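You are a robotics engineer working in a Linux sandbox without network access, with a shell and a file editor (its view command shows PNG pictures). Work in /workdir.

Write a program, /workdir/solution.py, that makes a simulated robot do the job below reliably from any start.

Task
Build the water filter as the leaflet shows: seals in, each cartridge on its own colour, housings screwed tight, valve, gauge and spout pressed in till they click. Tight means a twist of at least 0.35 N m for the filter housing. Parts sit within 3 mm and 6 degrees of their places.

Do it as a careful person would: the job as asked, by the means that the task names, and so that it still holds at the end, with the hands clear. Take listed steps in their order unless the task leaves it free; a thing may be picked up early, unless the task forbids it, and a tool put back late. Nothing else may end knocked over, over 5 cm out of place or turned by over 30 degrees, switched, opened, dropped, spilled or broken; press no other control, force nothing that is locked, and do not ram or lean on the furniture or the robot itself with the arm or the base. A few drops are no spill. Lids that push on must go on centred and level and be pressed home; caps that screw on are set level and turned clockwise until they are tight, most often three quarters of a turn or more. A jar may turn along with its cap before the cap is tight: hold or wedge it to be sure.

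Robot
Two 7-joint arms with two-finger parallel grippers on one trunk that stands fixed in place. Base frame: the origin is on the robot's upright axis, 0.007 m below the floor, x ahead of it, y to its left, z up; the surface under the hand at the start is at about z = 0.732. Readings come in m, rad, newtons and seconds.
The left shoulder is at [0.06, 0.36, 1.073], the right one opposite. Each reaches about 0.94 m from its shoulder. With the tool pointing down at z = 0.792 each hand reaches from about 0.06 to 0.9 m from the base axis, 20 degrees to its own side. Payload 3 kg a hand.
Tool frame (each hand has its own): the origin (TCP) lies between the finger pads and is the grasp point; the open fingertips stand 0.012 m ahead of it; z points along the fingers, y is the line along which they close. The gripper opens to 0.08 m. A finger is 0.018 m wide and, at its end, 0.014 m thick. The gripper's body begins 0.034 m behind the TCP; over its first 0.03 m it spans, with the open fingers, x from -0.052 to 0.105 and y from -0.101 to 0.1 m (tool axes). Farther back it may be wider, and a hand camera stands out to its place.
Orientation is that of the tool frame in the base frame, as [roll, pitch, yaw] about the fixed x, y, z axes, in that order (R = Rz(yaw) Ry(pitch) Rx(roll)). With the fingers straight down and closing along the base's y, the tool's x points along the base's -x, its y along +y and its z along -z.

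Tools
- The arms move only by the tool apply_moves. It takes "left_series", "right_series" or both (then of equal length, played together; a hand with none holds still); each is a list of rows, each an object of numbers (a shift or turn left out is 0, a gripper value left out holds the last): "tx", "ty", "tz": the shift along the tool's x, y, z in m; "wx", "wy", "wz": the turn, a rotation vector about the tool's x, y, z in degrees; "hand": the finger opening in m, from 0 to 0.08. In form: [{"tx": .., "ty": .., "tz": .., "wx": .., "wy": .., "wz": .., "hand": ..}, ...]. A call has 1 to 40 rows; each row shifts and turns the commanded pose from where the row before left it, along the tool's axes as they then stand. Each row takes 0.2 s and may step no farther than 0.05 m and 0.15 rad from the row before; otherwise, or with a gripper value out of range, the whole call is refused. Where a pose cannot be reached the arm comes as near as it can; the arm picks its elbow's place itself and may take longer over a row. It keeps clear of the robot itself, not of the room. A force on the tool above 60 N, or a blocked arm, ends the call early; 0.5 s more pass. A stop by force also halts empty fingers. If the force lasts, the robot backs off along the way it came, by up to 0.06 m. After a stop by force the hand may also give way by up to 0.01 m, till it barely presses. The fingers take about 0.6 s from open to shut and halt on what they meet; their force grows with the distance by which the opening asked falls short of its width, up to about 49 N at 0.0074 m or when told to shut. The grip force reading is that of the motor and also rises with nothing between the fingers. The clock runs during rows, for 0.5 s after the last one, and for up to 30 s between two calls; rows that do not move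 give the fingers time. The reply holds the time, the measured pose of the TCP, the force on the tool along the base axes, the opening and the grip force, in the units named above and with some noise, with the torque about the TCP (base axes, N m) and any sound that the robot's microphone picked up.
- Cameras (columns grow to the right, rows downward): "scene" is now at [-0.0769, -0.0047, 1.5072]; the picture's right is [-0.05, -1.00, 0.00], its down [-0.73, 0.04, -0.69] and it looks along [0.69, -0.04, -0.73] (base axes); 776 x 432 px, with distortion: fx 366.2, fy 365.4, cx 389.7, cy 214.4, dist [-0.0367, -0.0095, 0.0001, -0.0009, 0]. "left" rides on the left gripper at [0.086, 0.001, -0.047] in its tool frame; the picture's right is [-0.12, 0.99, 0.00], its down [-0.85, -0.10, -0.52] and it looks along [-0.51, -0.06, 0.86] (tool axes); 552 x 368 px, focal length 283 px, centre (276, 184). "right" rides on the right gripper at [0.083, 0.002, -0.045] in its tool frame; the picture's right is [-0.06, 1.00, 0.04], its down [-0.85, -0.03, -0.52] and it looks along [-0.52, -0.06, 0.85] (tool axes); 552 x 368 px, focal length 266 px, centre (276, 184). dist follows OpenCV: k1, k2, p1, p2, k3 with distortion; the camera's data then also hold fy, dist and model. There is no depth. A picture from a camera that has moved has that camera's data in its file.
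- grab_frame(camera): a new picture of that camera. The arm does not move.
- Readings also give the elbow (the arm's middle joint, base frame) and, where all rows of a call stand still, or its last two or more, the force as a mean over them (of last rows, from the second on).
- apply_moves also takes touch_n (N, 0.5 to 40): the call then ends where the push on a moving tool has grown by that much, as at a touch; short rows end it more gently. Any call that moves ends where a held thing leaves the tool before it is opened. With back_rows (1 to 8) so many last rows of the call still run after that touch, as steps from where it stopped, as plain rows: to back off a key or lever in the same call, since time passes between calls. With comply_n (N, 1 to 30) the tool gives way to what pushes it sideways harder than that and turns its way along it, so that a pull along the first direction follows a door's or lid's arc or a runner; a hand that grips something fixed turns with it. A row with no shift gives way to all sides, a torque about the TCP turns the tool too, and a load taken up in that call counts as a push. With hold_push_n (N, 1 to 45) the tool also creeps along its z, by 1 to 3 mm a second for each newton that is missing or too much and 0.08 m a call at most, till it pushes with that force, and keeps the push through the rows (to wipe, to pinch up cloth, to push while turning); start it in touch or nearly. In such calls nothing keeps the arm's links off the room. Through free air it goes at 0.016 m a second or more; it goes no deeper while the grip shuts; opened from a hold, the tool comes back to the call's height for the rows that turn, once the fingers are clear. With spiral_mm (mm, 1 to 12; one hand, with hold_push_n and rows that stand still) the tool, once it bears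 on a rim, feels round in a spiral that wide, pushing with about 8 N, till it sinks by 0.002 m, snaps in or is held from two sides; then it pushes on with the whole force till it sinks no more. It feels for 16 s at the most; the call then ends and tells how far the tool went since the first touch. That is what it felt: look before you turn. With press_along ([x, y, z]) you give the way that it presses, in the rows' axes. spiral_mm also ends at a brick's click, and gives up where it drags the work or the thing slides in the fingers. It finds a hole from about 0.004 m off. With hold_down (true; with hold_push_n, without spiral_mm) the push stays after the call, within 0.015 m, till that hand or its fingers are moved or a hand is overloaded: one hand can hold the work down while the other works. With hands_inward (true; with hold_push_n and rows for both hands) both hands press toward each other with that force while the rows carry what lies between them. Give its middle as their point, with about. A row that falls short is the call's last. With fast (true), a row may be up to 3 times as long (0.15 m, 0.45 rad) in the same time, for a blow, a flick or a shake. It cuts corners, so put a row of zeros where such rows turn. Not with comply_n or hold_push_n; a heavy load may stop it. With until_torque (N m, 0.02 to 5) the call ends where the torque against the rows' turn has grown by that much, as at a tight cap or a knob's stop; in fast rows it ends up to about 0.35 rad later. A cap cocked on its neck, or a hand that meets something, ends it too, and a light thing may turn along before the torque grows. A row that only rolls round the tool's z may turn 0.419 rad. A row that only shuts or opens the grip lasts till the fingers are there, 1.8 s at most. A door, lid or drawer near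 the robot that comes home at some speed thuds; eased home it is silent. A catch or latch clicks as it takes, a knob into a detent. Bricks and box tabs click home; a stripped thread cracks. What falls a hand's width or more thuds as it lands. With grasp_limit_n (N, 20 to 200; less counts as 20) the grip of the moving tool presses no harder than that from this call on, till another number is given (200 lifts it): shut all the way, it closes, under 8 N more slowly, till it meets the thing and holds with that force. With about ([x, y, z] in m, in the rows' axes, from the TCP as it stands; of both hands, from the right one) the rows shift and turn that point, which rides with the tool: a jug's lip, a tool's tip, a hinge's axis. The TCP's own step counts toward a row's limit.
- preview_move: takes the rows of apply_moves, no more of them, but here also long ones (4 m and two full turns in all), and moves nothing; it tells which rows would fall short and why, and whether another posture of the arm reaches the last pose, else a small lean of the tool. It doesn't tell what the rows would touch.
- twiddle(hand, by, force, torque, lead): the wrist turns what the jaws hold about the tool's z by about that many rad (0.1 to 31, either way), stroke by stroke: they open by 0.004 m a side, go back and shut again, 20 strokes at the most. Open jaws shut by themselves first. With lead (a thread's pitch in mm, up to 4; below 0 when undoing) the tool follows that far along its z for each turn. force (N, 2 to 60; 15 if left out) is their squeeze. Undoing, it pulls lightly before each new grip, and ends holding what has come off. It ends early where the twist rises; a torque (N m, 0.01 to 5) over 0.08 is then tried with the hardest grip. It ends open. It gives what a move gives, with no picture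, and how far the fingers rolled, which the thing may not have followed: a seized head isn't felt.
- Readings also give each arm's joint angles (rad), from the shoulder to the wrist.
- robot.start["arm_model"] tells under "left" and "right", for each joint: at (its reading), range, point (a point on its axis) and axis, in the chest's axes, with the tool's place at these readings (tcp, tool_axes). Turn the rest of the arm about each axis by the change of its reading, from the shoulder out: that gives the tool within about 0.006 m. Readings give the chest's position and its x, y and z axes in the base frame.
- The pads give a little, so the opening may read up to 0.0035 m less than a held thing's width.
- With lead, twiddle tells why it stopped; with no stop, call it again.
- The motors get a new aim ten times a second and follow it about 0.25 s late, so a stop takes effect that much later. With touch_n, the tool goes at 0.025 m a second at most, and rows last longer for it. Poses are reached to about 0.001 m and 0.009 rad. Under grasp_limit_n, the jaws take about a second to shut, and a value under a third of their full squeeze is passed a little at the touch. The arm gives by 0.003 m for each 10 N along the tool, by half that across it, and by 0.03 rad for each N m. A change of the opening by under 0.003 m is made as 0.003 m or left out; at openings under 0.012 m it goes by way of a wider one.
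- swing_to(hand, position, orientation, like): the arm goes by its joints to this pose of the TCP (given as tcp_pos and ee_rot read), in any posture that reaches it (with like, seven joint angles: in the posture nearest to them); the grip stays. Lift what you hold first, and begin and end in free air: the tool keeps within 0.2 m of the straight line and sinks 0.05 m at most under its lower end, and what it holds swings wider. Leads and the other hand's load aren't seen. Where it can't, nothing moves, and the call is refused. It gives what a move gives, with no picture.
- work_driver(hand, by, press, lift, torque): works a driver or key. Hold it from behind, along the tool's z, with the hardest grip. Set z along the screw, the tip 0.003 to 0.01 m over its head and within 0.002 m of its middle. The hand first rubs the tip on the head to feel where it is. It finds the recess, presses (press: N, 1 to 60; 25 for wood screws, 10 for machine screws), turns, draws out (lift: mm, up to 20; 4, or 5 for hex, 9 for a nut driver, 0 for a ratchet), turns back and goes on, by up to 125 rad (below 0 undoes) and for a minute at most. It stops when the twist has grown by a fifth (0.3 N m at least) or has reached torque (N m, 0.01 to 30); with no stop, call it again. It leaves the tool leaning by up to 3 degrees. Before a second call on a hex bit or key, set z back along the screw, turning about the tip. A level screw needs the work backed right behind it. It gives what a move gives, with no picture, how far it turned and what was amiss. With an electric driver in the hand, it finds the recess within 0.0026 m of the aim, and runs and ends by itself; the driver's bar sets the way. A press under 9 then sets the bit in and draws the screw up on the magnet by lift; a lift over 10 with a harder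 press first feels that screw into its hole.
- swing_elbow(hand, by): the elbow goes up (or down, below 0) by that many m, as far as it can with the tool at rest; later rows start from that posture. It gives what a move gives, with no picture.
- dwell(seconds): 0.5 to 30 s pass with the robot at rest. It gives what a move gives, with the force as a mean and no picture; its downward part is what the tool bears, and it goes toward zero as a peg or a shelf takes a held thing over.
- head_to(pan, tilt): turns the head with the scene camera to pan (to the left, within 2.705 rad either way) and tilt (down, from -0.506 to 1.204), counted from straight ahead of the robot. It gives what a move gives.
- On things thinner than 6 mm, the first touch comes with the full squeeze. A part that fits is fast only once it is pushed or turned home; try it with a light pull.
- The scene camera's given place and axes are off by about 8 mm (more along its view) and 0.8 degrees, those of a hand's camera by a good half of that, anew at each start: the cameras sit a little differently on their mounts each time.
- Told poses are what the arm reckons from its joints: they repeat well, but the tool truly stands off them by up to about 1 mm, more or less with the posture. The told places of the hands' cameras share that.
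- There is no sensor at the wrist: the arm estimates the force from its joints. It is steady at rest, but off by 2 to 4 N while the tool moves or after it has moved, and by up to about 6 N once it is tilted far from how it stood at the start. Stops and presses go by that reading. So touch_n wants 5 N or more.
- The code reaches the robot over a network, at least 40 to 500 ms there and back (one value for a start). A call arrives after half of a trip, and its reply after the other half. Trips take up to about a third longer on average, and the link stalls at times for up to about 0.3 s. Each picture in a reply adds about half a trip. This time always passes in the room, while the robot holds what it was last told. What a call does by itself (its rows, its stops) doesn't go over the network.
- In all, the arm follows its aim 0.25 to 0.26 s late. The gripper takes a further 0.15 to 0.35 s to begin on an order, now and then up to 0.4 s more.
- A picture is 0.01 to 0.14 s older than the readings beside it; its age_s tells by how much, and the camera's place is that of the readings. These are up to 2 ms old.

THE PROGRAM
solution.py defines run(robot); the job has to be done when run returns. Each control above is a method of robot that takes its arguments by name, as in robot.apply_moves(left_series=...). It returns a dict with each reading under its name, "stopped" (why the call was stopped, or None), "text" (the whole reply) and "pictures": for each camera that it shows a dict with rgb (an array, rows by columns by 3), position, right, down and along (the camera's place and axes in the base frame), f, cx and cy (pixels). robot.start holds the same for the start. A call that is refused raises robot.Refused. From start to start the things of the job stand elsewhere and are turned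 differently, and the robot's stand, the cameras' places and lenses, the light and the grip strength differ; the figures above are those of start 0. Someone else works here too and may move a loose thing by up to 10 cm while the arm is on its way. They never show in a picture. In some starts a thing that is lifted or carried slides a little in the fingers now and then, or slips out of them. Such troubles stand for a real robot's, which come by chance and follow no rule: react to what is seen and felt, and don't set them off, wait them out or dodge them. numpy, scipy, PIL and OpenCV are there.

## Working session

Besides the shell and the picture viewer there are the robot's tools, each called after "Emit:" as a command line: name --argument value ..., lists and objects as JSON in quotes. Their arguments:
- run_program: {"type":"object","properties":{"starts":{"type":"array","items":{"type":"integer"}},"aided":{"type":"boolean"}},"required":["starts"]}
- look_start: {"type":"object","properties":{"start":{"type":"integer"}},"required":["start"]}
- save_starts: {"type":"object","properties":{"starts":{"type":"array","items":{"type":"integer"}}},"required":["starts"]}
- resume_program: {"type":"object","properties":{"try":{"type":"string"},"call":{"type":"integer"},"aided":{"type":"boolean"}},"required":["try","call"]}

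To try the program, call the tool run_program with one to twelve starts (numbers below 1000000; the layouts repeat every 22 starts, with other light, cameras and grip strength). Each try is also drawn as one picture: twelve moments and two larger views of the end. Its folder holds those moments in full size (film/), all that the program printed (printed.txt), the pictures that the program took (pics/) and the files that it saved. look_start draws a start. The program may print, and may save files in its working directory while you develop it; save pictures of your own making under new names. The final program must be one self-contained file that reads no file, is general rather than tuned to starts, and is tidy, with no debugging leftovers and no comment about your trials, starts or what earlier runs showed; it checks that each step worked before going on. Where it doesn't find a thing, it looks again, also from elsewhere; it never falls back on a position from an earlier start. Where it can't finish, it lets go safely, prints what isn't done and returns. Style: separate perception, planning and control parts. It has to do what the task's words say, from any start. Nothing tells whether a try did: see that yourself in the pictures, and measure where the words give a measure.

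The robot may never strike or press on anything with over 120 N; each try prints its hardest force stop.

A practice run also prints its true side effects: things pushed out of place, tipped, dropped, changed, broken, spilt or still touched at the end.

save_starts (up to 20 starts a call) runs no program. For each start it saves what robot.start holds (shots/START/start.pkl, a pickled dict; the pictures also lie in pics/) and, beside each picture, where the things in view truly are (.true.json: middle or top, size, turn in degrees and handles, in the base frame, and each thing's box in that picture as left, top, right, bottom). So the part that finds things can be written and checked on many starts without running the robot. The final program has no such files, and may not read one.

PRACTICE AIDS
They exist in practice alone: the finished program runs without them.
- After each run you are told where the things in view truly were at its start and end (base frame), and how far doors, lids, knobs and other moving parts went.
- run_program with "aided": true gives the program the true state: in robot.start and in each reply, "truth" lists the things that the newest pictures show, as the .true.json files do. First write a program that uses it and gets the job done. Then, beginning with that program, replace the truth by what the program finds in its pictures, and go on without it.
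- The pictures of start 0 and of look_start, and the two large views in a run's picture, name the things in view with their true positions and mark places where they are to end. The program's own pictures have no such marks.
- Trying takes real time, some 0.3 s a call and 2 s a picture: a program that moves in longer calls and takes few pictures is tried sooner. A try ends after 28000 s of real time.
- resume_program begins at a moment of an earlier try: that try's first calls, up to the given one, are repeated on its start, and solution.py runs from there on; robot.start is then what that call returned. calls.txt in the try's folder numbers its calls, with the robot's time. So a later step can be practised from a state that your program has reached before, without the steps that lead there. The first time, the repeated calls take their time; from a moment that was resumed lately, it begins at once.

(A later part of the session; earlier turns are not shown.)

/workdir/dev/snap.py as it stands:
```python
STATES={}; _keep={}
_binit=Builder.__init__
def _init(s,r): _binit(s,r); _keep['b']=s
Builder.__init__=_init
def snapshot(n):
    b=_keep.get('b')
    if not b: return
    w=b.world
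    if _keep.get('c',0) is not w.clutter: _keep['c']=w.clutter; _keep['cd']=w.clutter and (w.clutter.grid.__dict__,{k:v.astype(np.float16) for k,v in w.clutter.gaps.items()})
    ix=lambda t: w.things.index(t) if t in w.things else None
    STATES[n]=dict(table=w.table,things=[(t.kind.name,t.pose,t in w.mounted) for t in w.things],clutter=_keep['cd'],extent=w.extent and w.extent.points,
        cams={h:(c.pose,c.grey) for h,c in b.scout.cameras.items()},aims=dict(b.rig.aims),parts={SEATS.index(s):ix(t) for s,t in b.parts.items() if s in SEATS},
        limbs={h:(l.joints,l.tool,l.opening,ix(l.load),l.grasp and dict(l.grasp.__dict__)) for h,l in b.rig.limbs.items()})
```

Emit:
run_program --starts '[220,227,228,229,233,239,240,258]'

```text
start 220: the program ran to its end; ended at 1592 s after 800 calls; force stops 0; side effects: none; picture: runs/054_start220/film.png
truly, at the start (base frame, m): filter base middle [0.551, 0.109, 0.757], turned 156.0 degrees; red seal middle [0.815, 0.125, 0.748], turned 16.0 degrees; white sediment cartridge middle [0.809, 0.287, 0.782], turned -25.0 degrees; red seal middle [0.828, 0.041, 0.748], turned -172.0 degrees; black carbon cartridge middle [0.565, 0.253, 0.782], turned -127.0 degrees; red seal middle [0.839, -0.046, 0.748], turned 169.0 degrees; orange mineral cartridge middle [0.701, 0.247, 0.782], turned 111.0 degrees; filter housing middle [0.576, -0.221, 0.761], turned -19.0 degrees; filter housing middle [0.695, -0.127, 0.761], turned 43.0 degrees; filter housing middle [0.781, -0.416, 0.761], turned 54.0 degrees; inlet valve middle [0.678, -0.311, 0.74], turned -131.0 degrees; pressure gauge middle [0.499, -0.084, 0.749], turned -141.0 degrees; swan neck spout middle [0.788, -0.295, 0.815], turned -107.0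 degrees; cardamom cup middle [0.647, 0.375, 0.749], turned 15.0 degrees; seal rest middle [0.828, 0.043, 0.739], turned -85.0 degrees; chilli cup middle [0.771, 0.37, 0.749], turned -45.0 degrees
truly, at the end (base frame, m): filter base middle [0.55, 0.105, 0.757], turned 158.0 degrees; red seal middle [0.462, 0.118, 0.762], turned -60.0 degrees; white sediment cartridge middle [0.621, 0.052, 0.81], turned -47.0 degrees; red seal middle [0.621, 0.053, 0.762], turned 83.0 degrees; black carbon cartridge middle [0.542, 0.085, 0.81], turned -156.0 degrees; red seal middle [0.542, 0.085, 0.762], turned -87.0 degrees; orange mineral cartridge middle [0.463, 0.118, 0.81], turned 164.0 degrees; filter housing middle [0.621, 0.052, 0.828], turned -139.0 degrees; filter housing middle [0.542, 0.085, 0.828], turned -164.0 degrees; filter housing middle [0.462, 0.118, 0.828], turned 67.0 degrees; inlet valve middle [0.68, 0.1, 0.787], turned 158.0 degrees; pressure gauge middle [0.607, 0.13, 0.782], turned 158.0 degrees; swan neck spout middle [0.434, 0.2, 0.838], turned 158.0 degrees
housing at the black spigot: the housing met something on its way down
The water filter is built.

start 227: the program ran to its end; ended at 1308 s after 629 calls; force stops 0; side effects: none; picture: runs/054_start227/film.png
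truly, at the start (base frame, m): filter base middle [0.706, -0.168, 0.754], turned 78.0 degrees; red seal middle [0.571, -0.271, 0.745], turned -2.0 degrees; white sediment cartridge middle [0.459, -0.43, 0.779], turned 79.0 degrees; red seal middle [0.572, -0.187, 0.745], turned -172.0 degrees; black carbon cartridge middle [0.811, -0.203, 0.779], turned 144.0 degrees; red seal middle [0.569, -0.102, 0.745], turned -11.0 degrees; orange mineral cartridge middle [0.578, -0.355, 0.779], turned -11.0 degrees; filter housing middle [0.851, -0.067, 0.757], turned 9.0 degrees; filter housing middle [0.634, 0.303, 0.757], turned 99.0 degrees; filter housing middle [0.385, 0.172, 0.757], turned -78.0 degrees; inlet valve middle [0.738, 0.104, 0.737], turned -88.0 degrees; pressure gauge middle [0.824, 0.087, 0.742], turned -59.0 degrees; swan neck spout middle [0.499, 0.154, 0.812], turned 108.0 degrees; fittings block middle [0.575, 0.146, 0.74], turned 108.0 degrees; turmeric cup middle [0.543, -0.444, 0.746], turned 52.0 degrees; leaflet middle [0.396, -0.145, 0.862], turned 93.0 degrees
truly, at the end (base frame, m): filter base middle [0.731, -0.171, 0.754], turned 98.0 degrees; red seal middle [0.697, -0.089, 0.759], turned -103.0 degrees; white sediment cartridge middle [0.721, -0.26, 0.807], turned -67.0 degrees; black carbon cartridge middle [0.709, -0.174, 0.807], turned 178.0 degrees; orange mineral cartridge middle [0.696, -0.089, 0.807], turned 42.0 degrees; filter housing middle [0.709, -0.174, 0.825], turned -148.0 degrees; filter housing middle [0.529, 0.259, 0.793], turned -64.0 degrees; filter housing middle [0.721, -0.259, 0.831], turned -179.0 degrees; inlet valve middle [0.738, 0.104, 0.737], turned -88.0 degrees; pressure gauge middle [0.824, 0.087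, 0.742], turned -59.0 degrees; swan neck spout middle [0.499, 0.154, 0.812], turned 108.0 degrees; leaflet middle [0.4, -0.718, 0.862], turned 95.0 degrees
housing at the white spigot: the base is not where it was
housing at the white spigot: the base is not where it was
housing at the white spigot: the base is not where it should be
housing at the white spigot: the base is not where it should be
housing at the white spigot: the base is not where it should be
housing at the white spigot: the base is not where it should be
housing at the white spigot: the base is not where it should be
housing at the white spigot: the base is not where it should be
Stopped: the housing at the white spigot could not be fitted.
Not done: housing at the white spigot, housing at the orange spigot, valve, gauge, spout.

start 228: the program ran to its end; ended at 1545 s after 520 calls; force stops 1, the hardest at 104 N; side effects: none; picture: runs/054_start228/film.png
truly, at the start (base frame, m): filter base middle [0.721, -0.171, 0.756], turned 88.0 degrees; red seal middle [0.615, -0.236, 0.747], turned -155.0 degrees; white sediment cartridge middle [0.875, -0.104, 0.781], turned -63.0 degrees; red seal middle [0.582, -0.152, 0.747], turned -7.0 degrees; black carbon cartridge middle [0.928, -0.347, 0.781], turned 39.0 degrees; red seal middle [0.557, -0.063, 0.747], turned 177.0 degrees; orange mineral cartridge middle [0.586, -0.333, 0.781], turned 5.0 degrees; filter housing middle [0.786, 0.037, 0.759], turned 97.0 degrees; filter housing middle [0.688, 0.281, 0.759], turned -58.0 degrees; filter housing middle [0.42, 0.146, 0.759], turned -94.0 degrees; inlet valve middle [0.636, 0.065, 0.739], turned -78.0 degrees; pressure gauge middle [0.503, 0.24, 0.744], turned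 -105.0 degrees; swan neck spout middle [0.577, 0.154, 0.814], turned 102.0 degrees; leaflet middle [0.42, -0.178, 0.864], turned 95.0 degrees; fittings block middle [0.651, 0.138, 0.742], turned 102.0 degrees; turmeric cup middle [0.575, -0.428, 0.748], turned 14.0 degrees
truly, at the end (base frame, m): filter base middle [0.723, -0.172, 0.756], turned 88.0 degrees; red seal middle [0.703, -0.171, 0.761], turned -97.0 degrees; white sediment cartridge middle [0.875, -0.104, 0.781], turned -63.0 degrees; red seal middle [0.699, -0.258, 0.761], turned -96.0 degrees; black carbon cartridge middle [0.928, -0.347, 0.781], turned 39.0 degrees; red seal middle [0.773, -0.156, 0.761], turned -137.0 degrees; orange mineral cartridge middle [0.586, -0.333, 0.781], turned 5.0 degrees; filter housing middle [0.786, 0.037, 0.759], turned 97.0 degrees; filter housing middle [0.688, 0.281, 0.759], turned -58.0 degrees; filter housing middle [0.42, 0.146, 0.759], turned -94.0 degrees; inlet valve middle [0.636, 0.065, 0.739], turned -78.0 degrees; pressure gauge middle [0.503, 0.24, 0.744], turned -105.0 degrees; swan neck spout middle [0.577, 0.154, 0.814], turned 102.0 degrees; leaflet middle [0.425, -0.701, 0.864], turned 89.0 degrees
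seal at the black spigot: the seal slipped out of the fingers
seal at the black spigot: the seal at the black spigot sits too high
seal at the orange spigot: no seal can be taken as it lies
seal at the orange spigot: no seal can be taken as it lies
seal at the orange spigot: no seal can be taken as it lies
seal at the orange spigot: no seal can be taken as it lies
seal at the orange spigot: no seal can be taken as it lies
seal at the orange spigot: no seal can be taken as it lies
seal at the orange spigot: no seal can be taken as it lies
seal at the orange spigot: no seal can be taken as it lies
Stopped: the seal at the orange spigot could not be fitted.
Not done: seal at the orange spigot, black cartridge, white cartridge, orange cartridge, housing at the black spigot, housing at the white spigot, housing at the orange spigot, valve, gauge, spout.

start 229: the program ran to its end; ended at 1527 s after 717 calls; force stops 0; side effects: none; picture: runs/054_start229/film.png
truly, at the start (base frame, m): filter base middle [0.715, -0.171, 0.757], turned 97.0 degrees; red seal middle [0.572, -0.238, 0.748], turned -23.0 degrees; white sediment cartridge middle [0.861, -0.27, 0.782], turned 172.0 degrees; red seal middle [0.585, -0.15, 0.748], turned -170.0 degrees; black carbon cartridge middle [0.781, -0.402, 0.782], turned 16.0 degrees; red seal middle [0.585, -0.065, 0.748], turned 6.0 degrees; orange mineral cartridge middle [0.571, -0.344, 0.782], turned 117.0 degrees; filter housing middle [0.812, 0.123, 0.76], turned 159.0 degrees; filter housing middle [0.573, 0.03, 0.76], turned 124.0 degrees; filter housing middle [0.682, 0.316, 0.76], turned -131.0 degrees; inlet valve middle [0.414, 0.137, 0.739], turned 17.0 degrees; pressure gauge middle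 [0.669, 0.057, 0.744], turned 101.0 degrees; swan neck spout middle [0.493, 0.165, 0.814], turned 93.0 degrees; leaflet middle [0.389, -0.16, 0.864], turned 90.0 degrees; seal rest middle [0.581, -0.154, 0.739], turned 85.0 degrees; fittings block middle [0.564, 0.137, 0.743], turned 93.0 degrees
truly, at the end (base frame, m): filter base middle [0.78, -0.226, 0.757], turned -47.0 degrees; white sediment cartridge middle [0.737, -0.149, 0.81], turned -179.0 degrees; red seal middle [0.796, -0.211, 0.762], turned 9.0 degrees; black carbon cartridge middle [0.796, -0.211, 0.81], turned -101.0 degrees; red seal middle [0.855, -0.274, 0.762], turned 135.0 degrees; orange mineral cartridge middle [0.856, -0.274, 0.81], turned -5.0 degrees; filter housing middle [0.855, -0.274, 0.828], turned 162.0 degrees; filter housing middle [0.737, -0.148, 0.828], turned 27.0 degrees; filter housing middle [0.796, -0.211, 0.828], turned -129.0 degrees; inlet valve middle [0.664, -0.167, 0.786], turned -48.0 degrees; pressure gauge middle [0.719, -0.225, 0.782], turned -46.0 degrees; swan neck spout middle [0.846, -0.36, 0.838], turned -46.0 degrees; leaflet middle [0.389, -0.721, 0.864], turned 93.0 degrees
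The water filter is built.

start 233: the program ran to its end; ended at 1765 s after 812 calls; force stops 0; side effects: none; picture: runs/054_start233/film.png
truly, at the start (base frame, m): filter base middle [0.788, -0.051, 0.758], turned 121.0 degrees; red seal middle [0.702, -0.176, 0.749], turned 32.0 degrees; white sediment cartridge middle [0.92, 0.098, 0.783], turned 178.0 degrees; red seal middle [0.658, -0.099, 0.749], turned -119.0 degrees; black carbon cartridge middle [0.944, -0.162, 0.783], turned -109.0 degrees; red seal middle [0.624, -0.02, 0.749], turned -168.0 degrees; orange mineral cartridge middle [0.737, -0.262, 0.783], turned 31.0 degrees; filter housing middle [0.895, 0.183, 0.762], turned 78.0 degrees; filter housing middle [0.695, 0.107, 0.762], turned 120.0 degrees; filter housing middle [0.581, 0.076, 0.797], turned 16.0 degrees; inlet valve middle [0.66, 0.324, 0.741], turned -145.0 degrees; pressure gauge middle [0.751, 0.275, 0.746], turned 163.0 degrees; swan neck spout middle [0.571, 0.248, 0.816], turned 94.0 degrees; leaflet middle [0.541, -0.246, 0.866], turned 106.0 degrees; fittings block middle [0.643, 0.222, 0.744], turned 94.0 degrees; turmeric cup middle [0.759, -0.451, 0.75], turned 111.0 degrees
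truly, at the end (base frame, m): filter base middle [0.738, 0.056, 0.758], turned -36.0 degrees; white sediment cartridge middle [0.681, 0.124, 0.811], turned 12.0 degrees; red seal middle [0.682, 0.125, 0.763], turned -53.0 degrees; black carbon cartridge middle [0.75, 0.074, 0.811], turned -171.0 degrees; orange mineral cartridge middle [0.82, 0.023, 0.811], turned -110.0 degrees; filter housing middle [0.682, 0.125, 0.829], turned 69.0 degrees; filter housing middle [0.751, 0.074, 0.829], turned -165.0 degrees; filter housing middle [0.82, 0.023, 0.829], turned -148.0 degrees; inlet valve middle [0.613, 0.094, 0.788], turned -36.0 degrees; pressure gauge middle [0.677, 0.046, 0.783], turned -33.0 degrees; swan neck spout middle [0.827, -0.064, 0.839], turned -35.0 degrees
housing at the white spigot: the housing is not where it was
The water filter is built.

start 239: the program ran to its end; ended at 1623 s after 735 calls; force stops 0; side effects: none; picture: runs/054_start239/film.png
truly, at the start (base frame, m): filter base middle [0.758, -0.08, 0.744], turned 118.0 degrees; red seal middle [0.617, -0.175, 0.735], turned 22.0 degrees; white sediment cartridge middle [0.764, -0.267, 0.769], turned 164.0 degrees; red seal middle [0.602, -0.101, 0.735], turned 7.0 degrees; black carbon cartridge middle [0.878, 0.036, 0.769], turned 151.0 degrees; red seal middle [0.583, -0.01, 0.735], turned -153.0 degrees; orange mineral cartridge middle [0.68, -0.3, 0.769], turned -179.0 degrees; filter housing middle [0.688, 0.13, 0.747], turned 107.0 degrees; filter housing middle [0.927, 0.124, 0.747], turned -92.0 degrees; filter housing middle [0.527, 0.352, 0.747], turned 106.0 degrees; inlet valve middle [0.86, 0.223, 0.727], turned -119.0 degrees; pressure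 gauge middle [0.569, 0.107, 0.732], turned 18.0 degrees; swan neck spout middle [0.547, 0.245, 0.802], turned 95.0 degrees; leaflet middle [0.465, -0.153, 0.852], turned 99.0 degrees; seal rest middle [0.601, -0.096, 0.726], turned 103.0 degrees; fittings block middle [0.62, 0.22, 0.73], turned 95.0 degrees
truly, at the end (base frame, m): filter base middle [0.756, -0.118, 0.744], turned -106.0 degrees; red seal middle [0.754, -0.206, 0.749], turned 99.0 degrees; white sediment cartridge middle [0.801, -0.041, 0.797], turned -46.0 degrees; red seal middle [0.777, -0.123, 0.749], turned 86.0 degrees; black carbon cartridge middle [0.777, -0.123, 0.797], turned -94.0 degrees; orange mineral cartridge middle [0.753, -0.207, 0.797], turned -20.0 degrees; filter housing middle [0.753, -0.206, 0.815], turned 123.0 degrees; filter housing middle [0.777, -0.124, 0.815], turned 99.0 degrees; filter housing middle [0.801, -0.041, 0.815], turned -171.0 degrees; inlet valve middle [0.748, 0.012, 0.774], turned -107.0 degrees; pressure gauge middle [0.726, -0.064, 0.769], turned -106.0 degrees; swan neck spout middle [0.674, -0.242, 0.825], turned -107.0 degrees; kitchen towel middle [0.334, -0.802, 0.855], its own corners [[0.261, -0.908, 0.855], [0.435, -0.877, 0.855], [0.405, -0.702, 0.855], [0.231, -0.733, 0.855]], 100% lying open
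The water filter is built.

start 240: the program ran to its end; ended at 2611 s after 1183 calls; force stops 1, the hardest at 60 N; side effects: none; picture: runs/054_start240/film.png
truly, at the start (base frame, m): filter base middle [0.878, -0.163, 0.749], turned -77.0 degrees; red seal middle [0.545, -0.316, 0.74], turned 177.0 degrees; white sediment cartridge middle [0.521, -0.41, 0.774], turned 55.0 degrees; red seal middle [0.54, -0.234, 0.74], turned 15.0 degrees; black carbon cartridge middle [0.637, -0.296, 0.774], turned -179.0 degrees; red seal middle [0.529, -0.151, 0.74], turned -167.0 degrees; orange mineral cartridge middle [0.702, -0.17, 0.774], turned 78.0 degrees; filter housing middle [0.753, 0.064, 0.752], turned 174.0 degrees; filter housing middle [0.632, -0.068, 0.752], turned 39.0 degrees; filter housing middle [0.383, 0.087, 0.752], turned -117.0 degrees; inlet valve middle [0.485, -0.044, 0.732], turned -54.0 degrees; pressure gauge middle [0.677, 0.204, 0.741], turned 89.0 degrees; swan neck spout middle [0.497, 0.077, 0.807], turned 110.0 degrees; seal rest middle [0.537, -0.232, 0.731], turned 94.0 degrees; chilli cup middle [0.62, -0.512, 0.741], turned 138.0 degrees; turmeric cup middle [0.533, -0.495, 0.741], turned 17.0 degrees
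truly, at the end (base frame, m): filter base middle [0.817, -0.309, 0.749], turned -121.0 degrees; white sediment cartridge middle [0.88, -0.246, 0.802], turned 66.0 degrees; black carbon cartridge middle [0.836, -0.32, 0.802], turned 158.0 degrees; orange mineral cartridge middle [0.792, -0.393, 0.802], turned 35.0 degrees; filter housing middle [0.792, -0.394, 0.821], turned -79.0 degrees; filter housing middle [0.88, -0.246, 0.82], turned -2.0 degrees; filter housing middle [0.836, -0.32, 0.82], turned 78.0 degrees; inlet valve middle [0.842, -0.181, 0.779], turned -122.0 degrees; pressure gauge middle [0.801, -0.249, 0.774], turned -121.0 degrees; swan neck spout middle [0.746, -0.374, 0.83], turned 24.0 degrees
seal at the white spigot: the right fingers were stopped: stopped in row 1 (right hand): the force on the tool passed its limit at 60 N (the readings are from after the stop); the commanded pose is now the measured one
white cartridge: the white cartridge slipped out of the fingers
housing at the orange spigot: the housing slipped out of the fingers
spout: the spout slipped out of the fingers
spout: the fingers met something on their way to the spout
spout: the spout stands askew
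spout: the fingers met something on their way to the spout
spout: the fingers met something on their way to the spout
The water filter is built.

start 258: the program ran to its end; ended at 1488 s after 756 calls; force stops 0; side effects: none; picture: runs/054_start258/film.png
truly, at the start (base frame, m): filter base middle [0.785, -0.292, 0.743], turned 3.0 degrees; red seal middle [0.606, -0.341, 0.734], turned 6.0 degrees; white sediment cartridge middle [0.803, -0.423, 0.768], turned -172.0 degrees; red seal middle [0.581, -0.268, 0.734], turned -129.0 degrees; black carbon cartridge middle [0.518, -0.341, 0.768], turned -94.0 degrees; red seal middle [0.553, -0.184, 0.734], turned 37.0 degrees; orange mineral cartridge middle [0.666, -0.406, 0.768], turned -137.0 degrees; filter housing middle [0.844, 0.034, 0.746], turned -136.0 degrees; filter housing middle [0.693, -0.025, 0.746], turned 40.0 degrees; filter housing middle [0.313, 0.122, 0.746], turned 171.0 degrees; inlet valve middle [0.74, 0.211, 0.725], turned -114.0 degrees; pressure gauge middle [0.686, -0.153, 0.73], turned 180.0 degrees; swan neck spout middle [0.514, 0.112, 0.8], turned 108.0 degrees; leaflet middle [0.353, -0.193, 0.85], turned 92.0 degrees; fittings block middle [0.591, 0.104, 0.729], turned 108.0 degrees; seal rest middle [0.579, -0.264, 0.725], turned 110.0 degrees
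truly, at the end (base frame, m): filter base middle [0.784, -0.328, 0.743], turned -52.0 degrees; white sediment cartridge middle [0.749, -0.247, 0.796], turned 92.0 degrees; black carbon cartridge middle [0.802, -0.314, 0.796], turned 160.0 degrees; orange mineral cartridge middle [0.855, -0.382, 0.796], turned 131.0 degrees; filter housing middle [0.855, -0.382, 0.814], turned -89.0 degrees; filter housing middle [0.748, -0.247, 0.814], turned 57.0 degrees; filter housing middle [0.801, -0.314, 0.814], turned 60.0 degrees; inlet valve middle [0.674, -0.259, 0.772], turned -53.0 degrees; pressure gauge middle [0.723, -0.322, 0.768], turned -51.0 degrees; swan neck spout middle [0.838, -0.467, 0.824], turned -52.0 degrees; leaflet middle [0.371, -0.743, 0.85], turned 92.0 degrees
The water filter is built.
```

View /workdir/runs/054_start227/film.png

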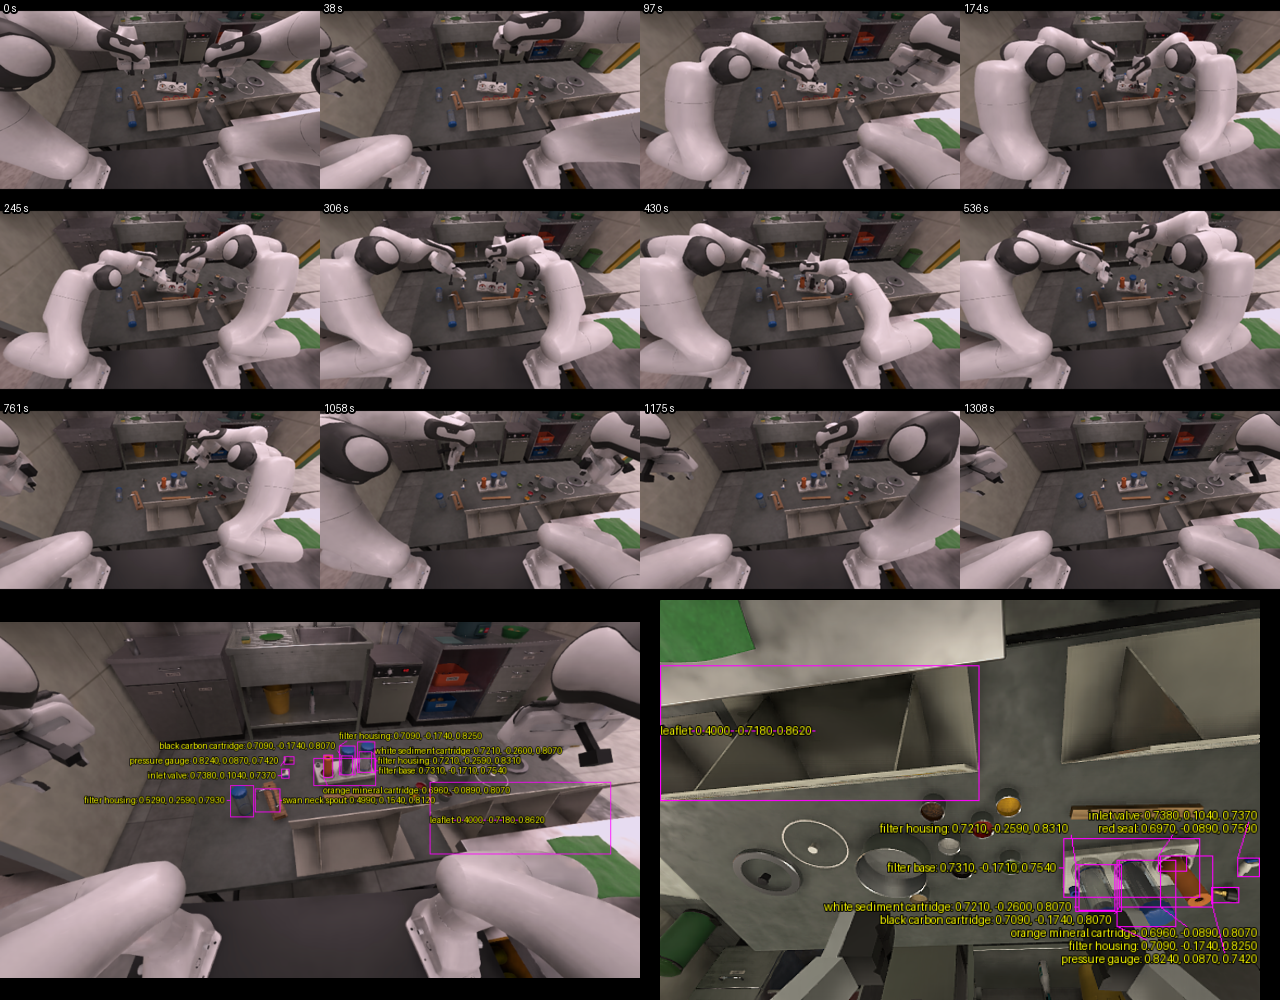

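```bash
cd /workdir && ls runs/054_start227 && ls runs/054_start227/pics | wc -l && ls runs/054_start227/pics | tail -5 && head -c 1500 runs/054_start227/calls.txt; cat dev/pp.py; cat dev/c3.py; cat dev/x_rec.py; ls dev
```

```text
calls.txt
film
film.png
pics
printed.txt
solution.py
444
674_right.png
676_right.json
676_right.png
678_right.json
678_right.png
1 1.0 s apply_moves
2 1.9 s apply_moves
3 3.5 s swing_to
4 6.3 s swing_to
5 6.4 s grab_frame
6 7.8 s swing_to
7 10.0 s swing_to
8 10.1 s grab_frame
9 12.2 s swing_to
10 16.6 s swing_to
11 16.6 s grab_frame
12 18.6 s swing_to
13 18.6 s grab_frame
14 21.5 s swing_to
15 24.2 s swing_to
16 24.3 s grab_frame
17 27.1 s swing_to
18 28.8 s swing_to
19 28.9 s grab_frame
20 31.0 s swing_to
21 31.1 s grab_frame
22 33.3 s swing_to
23 33.3 s grab_frame
24 35.3 s swing_to
25 35.4 s grab_frame
26 37.6 s swing_to
27 37.7 s grab_frame
28 71.0 s swing_to
29 71.0 s grab_frame
30 74.6 s swing_to
31 74.7 s grab_frame
32 81.3 s swing_to
33 81.4 s grab_frame
34 84.3 s swing_to
35 86.3 s swing_to
36 89.2 s swing_to
37 91.7 s swing_to
38 91.7 s grab_frame
39 96.5 s swing_to
40 96.6 s grab_frame
41 103.5 s swing_to
42 103.6 s grab_frame
43 108.0 s apply_moves
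44 113.0 s swing_to
45 115.4 s apply_moves
46 119.0 s apply_moves
47 120.3 s apply_moves
48 121.1 s apply_moves
49 122.0 s apply_moves
50 154.6 s apply_moves
51 157.7 s swing_to
52 157.8 s grab_frame
53 161.3 s apply_moves
54 162.4 s apply_moves
55 164.0 s apply_moves
56 165.7 s swing_to
57 167.2 s swing_to
58 170.5 s swing_to
59 170.5 s grab_frame
60 170.7 s grab_frame
61 174.5 s apply_moves
62 174.5 s grab_frame
63 174.6 s grab_frame
64 176.7 s apply_moves
65 178.2 s apply_moves
66 179.1 s apply_moves
67 180.3 s apply_moves
68 182.4 s swing_to
69 182.4 s grab_frame
70 183.5 s apply_moves
71 186.3 s apply_moves
72 189.4 s apply_moves
73 192.2 s """pp.py RUN scale ncols call... : montage of a run's own pictures"""
import sys,glob,cv2,pickle,numpy as np
R=[]
with open(glob.glob(f'/workdir/runs/{sys.argv[1]}*/rec.pkl')[0],'rb') as f:
    while True:
        try: R.append(pickle.load(f))
        except EOFError: break
sc=float(sys.argv[2]); nc=int(sys.argv[3]); L=[]
for n in sys.argv[4:]:
    n=str(next(i for i in range(int(n),len(R)) if R[i][0]=='grab_frame'))
    im=cv2.resize(cv2.imdecode(list(R[int(n)][2]['pictures'].values())[0]['rgb'],1)[...,::-1].copy(),None,fx=sc,fy=sc,interpolation=cv2.INTER_CUBIC); cv2.putText(im,n,(4,18),0,.6,(0,255,255),2); L.append(im)
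while len(L)%nc: L.append(L[0]*0)
cv2.imwrite('/workdir/dev/a.png',np.vstack([np.hstack(L[i:i+nc]) for i in range(0,len(L),nc)]))
import sys; __name__='x'; A=sys.argv[1:]
exec(open('/workdir/dev/replay.py').read())
def views_of(run):
    R=records(run); start=decode(R[0][2])
    class Rb: pass
    rb=Rb(); rb.start=start; rig=Rig(rb); w=World(.73); sc=Scout(rig,Tactician(Planner(w,rig.limbs)),None); out={}
    for i,(n,k,r) in enumerate(R[1:],1):
        if isinstance(r,str): continue
        if n=='grab_frame':
            rig.picture=lambda c: decode(r)['pictures'][c]; v=sc.view(k['camera']); v.truth=r.get('truth',[]); v.hand=k['camera']; out[i]=v
        else: rig.note(r)
    for c in sc.cameras.values(): c.grey=table_colour([v for v in list(out.values())[:10] if v.camera is c],.725)
    return sc,out
def true_base(v):
    t=[t for t in v.truth if 'base' in t['name']]
    return t and flat_pose(*t[0]['centre'][:2],t[0]['foot_top_z'][0],t[0]['yaw']*DEG)

class REC: n=0; truth=[]
from functools import lru_cache
records=lru_cache(4)(records)
@lru_cache(8)
def states(run): return pickle.load(open((glob.glob(f'/workdir/runs/{run}*/states.pkl')+[f'/workdir/data/states/{run}.pkl'])[0],'rb'))
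def load_state(run,n,loose=False):
    """A builder as it was after call n, on a replay that goes on from there."""
    global REC,_logf
    S=states(run)[n]; rp=Replay(run); _logf=sys.stdout if os.environ.get('V') else open('/tmp/replay.txt','a'); REC=Rec(rp); b=Builder(REC); rp.i=REC.n=n
    w=b.world; w.table=S['table']; w.extent=None if S['extent'] is None else Delaunay(S['extent'])
    K={k.name:k for k in [BASE,LEAFLET,UNSEEN,*STOCK]}
    w.things=[Thing(K[k],p) for k,p,m in S['things']]
    for t,(k,p,m) in zip(w.things,S['things']):
        if m: w.mount(t)
    if S['clutter']:
        g=Grid((0,0),(1,1),.1); g.__dict__=S['clutter'][0]; w.clutter=Clutter(g,{}); w.clutter.gaps={k:v.astype(float) for k,v in S['clutter'][1].items()}
    for h,c in b.scout.cameras.items(): c.pose,c.grey=S['cams'][h]
    b.rig.aims=dict(S['aims']); b.parts={SEATS[s]:w.things[t] for s,t in S['parts'].items() if t is not None}
    b.rig.reply=next(r[2] for r in rp.R[n::-1] if r[0]!='grab_frame' and not isinstance(r[2],str))
    for h,l in b.rig.limbs.items():
        l.joints,l.tool,l.opening,i,g=S['limbs'][h]; l.load=None if i is None else w.things[i]; l.grasp=g and Grasp(**{k:g[k] for k in ('frame','width','opening','cost')})
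    return b
def views_at(run,n,calls):
    b=load_state(run,n); R=records(run); out=[]
    for i in calls:
        if R[i][0]=='grab_frame':
            bb=load_state(run,i-1); bb.scout.cameras=b.scout.cameras; v=bb.scout.view(R[i][1]['camera']); v.truth=R[i][2].get('truth',[]); v.n=i; out.append(v)
    c=b.scout.cameras; b=load_state(run,n); b.scout.cameras=c; return b,out
# ---- development only: records every call and prints what perception found
import pickle,time,traceback,os
np.set_printoptions(precision=2,suppress=True,linewidth=200)
LOG=[]
def log(*a):
    s=' '.join(str(x) for x in a); LOG.append(s); _logf.write(s+'\n'); _logf.flush()
def brief(name,kw,r):
    if name=='grab_frame': return 'pic '+kw['camera']
    h=kw.get('hand') or ('left' if 'left_series' in kw else 'right'); rows=kw.get(h+'_series',[])
    what='swing' if name=='swing_to' else 'grip %.0f'%(rows[0]['hand']*1e3) if len(rows)==1 and list(rows[0])==['hand'] else 'rows%d'%len(rows) if rows else name
    opt={k:v for k,v in kw.items() if k in('touch_n','until_torque','hold_push_n','spiral_mm')}
    extra=[l for l in r['text'].split('\n') if not l.startswith(('t:','left_','right_','chest','head pan')) and 'joints allow' not in l and 'stops so far' not in l]
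    extra=[l.replace('the force on the tool','F').replace('The commanded pose now lies on','CMD')[:170] for l in extra]
    return f"{h[0]} {what} {opt or ''} t{r['t']:.0f} p{np.array(r[h+'_tcp_pos'])*1e3} F{np.array(r[h+'_contact_force'])} T{np.array(r[h+'_ft_torque'])} w{r[h+'_width']*1e3:.1f} {extra or ''}"+(f" q{np.array(r[h+'_joint angles'])}" if name=='swing_to' else '')
class Rec:
    def __init__(s,robot): s.r=robot; s.start=robot.start; s.Refused=robot.Refused; s.n=0; s.truth=[]; s.f=None if 'Replay' in globals() else open('rec.pkl','wb'); s.save(('start',{},robot.start))
    def save(s,x):
        if s.f:
            n,k,r=x
            if isinstance(r,dict) and r.get('pictures'): r=dict(r,pictures={c:dict(p,rgb=cv2.imencode('.png',p['rgb'],[cv2.IMWRITE_PNG_COMPRESSION,1])[1]) for c,p in r['pictures'].items()})
            pickle.dump((n,k,r),s.f); s.f.flush()
    def __getattr__(s,name):
        def f(**kw):
            snapshot(s.n); s.n+=1
            try: r=getattr(s.r,name)(**kw)
            except s.Refused as e: s.save((name,kw,str(e))); log(s.n,'REFUSED',name,e); raise
            s.save((name,kw,r)); log(s.n,brief(name,kw,r))
            if name=='grab_frame': s.truth=r.get('truth',[])
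            return r
        return f
def rel(f): return '%s r%s'%(place(f)*1e3,rotvec(f[:3,:3])/DEG)
def tr(thing):
    c=apply(thing.pose,np.mean([[sg*max(sg*s.frame[i,3]+s.extent(s.frame[i,:3]) for s in thing.kind.solids) for i in range(3)] for sg in (-1,1)],0)-(thing.kind is BASE)*1.5*MM*EZ); ts=[t for t in REC.truth if thing.kind.name.split()[-1] in t['name'] and 'centre' in t]
    if not ts: return ''
    t=min(ts,key=lambda t:norm(t['centre']-c)); return 'TE %s yaw %s tilt %s'%((t['centre']-c)*1e3,t.get('yaw'),t.get('tilt'))
def hook(cls,name,after=None,before=None):
    f=getattr(cls,name)
    def g(s,*a,**k):
        b=before(s,*a,**k) if before else None
        r=None
        try: r=f(s,*a,**k); return r
        finally:
            if after:
                try: after(s,b,r,*a,**k)
                except Exception: log('hook',traceback.format_exc())
    setattr(cls,name,g)
exec(open('/workdir/dev/hooks.py').read())
exec(open('/workdir/dev/snap.py').read())
_run=run
def run(robot):
    global REC,_logf,print
    _logf=open('log.txt' if 'Replay' not in globals() else '/tmp/replay.txt','w'); REC=Rec(robot); t0=time.time(); c0=time.process_time()
    import builtins
    def print(*a): builtins.print(REC.n,*a); log('PRINT',*a)
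    try: _run(REC)
    except Exception: print(traceback.format_exc()[-900:])
    if 'Replay' not in globals(): pickle.dump(STATES,open('states.pkl','wb'))
    import resource; print('real %.0f cpu %.0f mem %.0f'%(time.time()-t0,time.process_time()-c0,resource.getrusage(resource.RUSAGE_SELF).ru_maxrss/1e3))
__pycache__
a.png
b.png
b1.py
b1.sh
b2.py
b3.py
b4.py
b5.py
b6.py
b7.py
build.py
c0.py
c1.py
c2.py
c3.py
c4.py
c5.py
c6.py
c7.py
cams0.pkl
ed.py
fake.py
hooks.py
kin0.py
l0.py
layouts.py
lg.py
lint.py
load.py
m0.png
m1.png
m2.png
m2.py
m3.png
m_base.py
m_hand.py
m_parts.py
meas.py
mont.py
o.txt
o1.txt
o2.txt
p1.py
p2.py
p3.py
p4.py
pp.py
q1.py
q2.py
q3.py
q4.py
q5.py
q6.py
replay.py
show.py
show_survey.py
snap.py
st11.pkl
st18.pkl
st18b.pkl
state.py
survey.pkl
t1.py
t10.py
t11.py
t12.py
t13.py
t14.py
t15.py
t16.py
t17.py
t18.py
t19.py
t2.py
t20.py
t21.py
t22.py
t23.py
t24.py
t25.py
t26.py
t5.py
t6.py
t7.py
t8.py
t9.py
t_ik.py
t_k.py
t_route.py
t_s.py
vis.py
worlds.py
x_dither.py
x_drop.py
x_force.py
x_keep.py
x_rec.py
x_short.py
x_survey.py
x_try.py
x_twist.py
xlib.py
```

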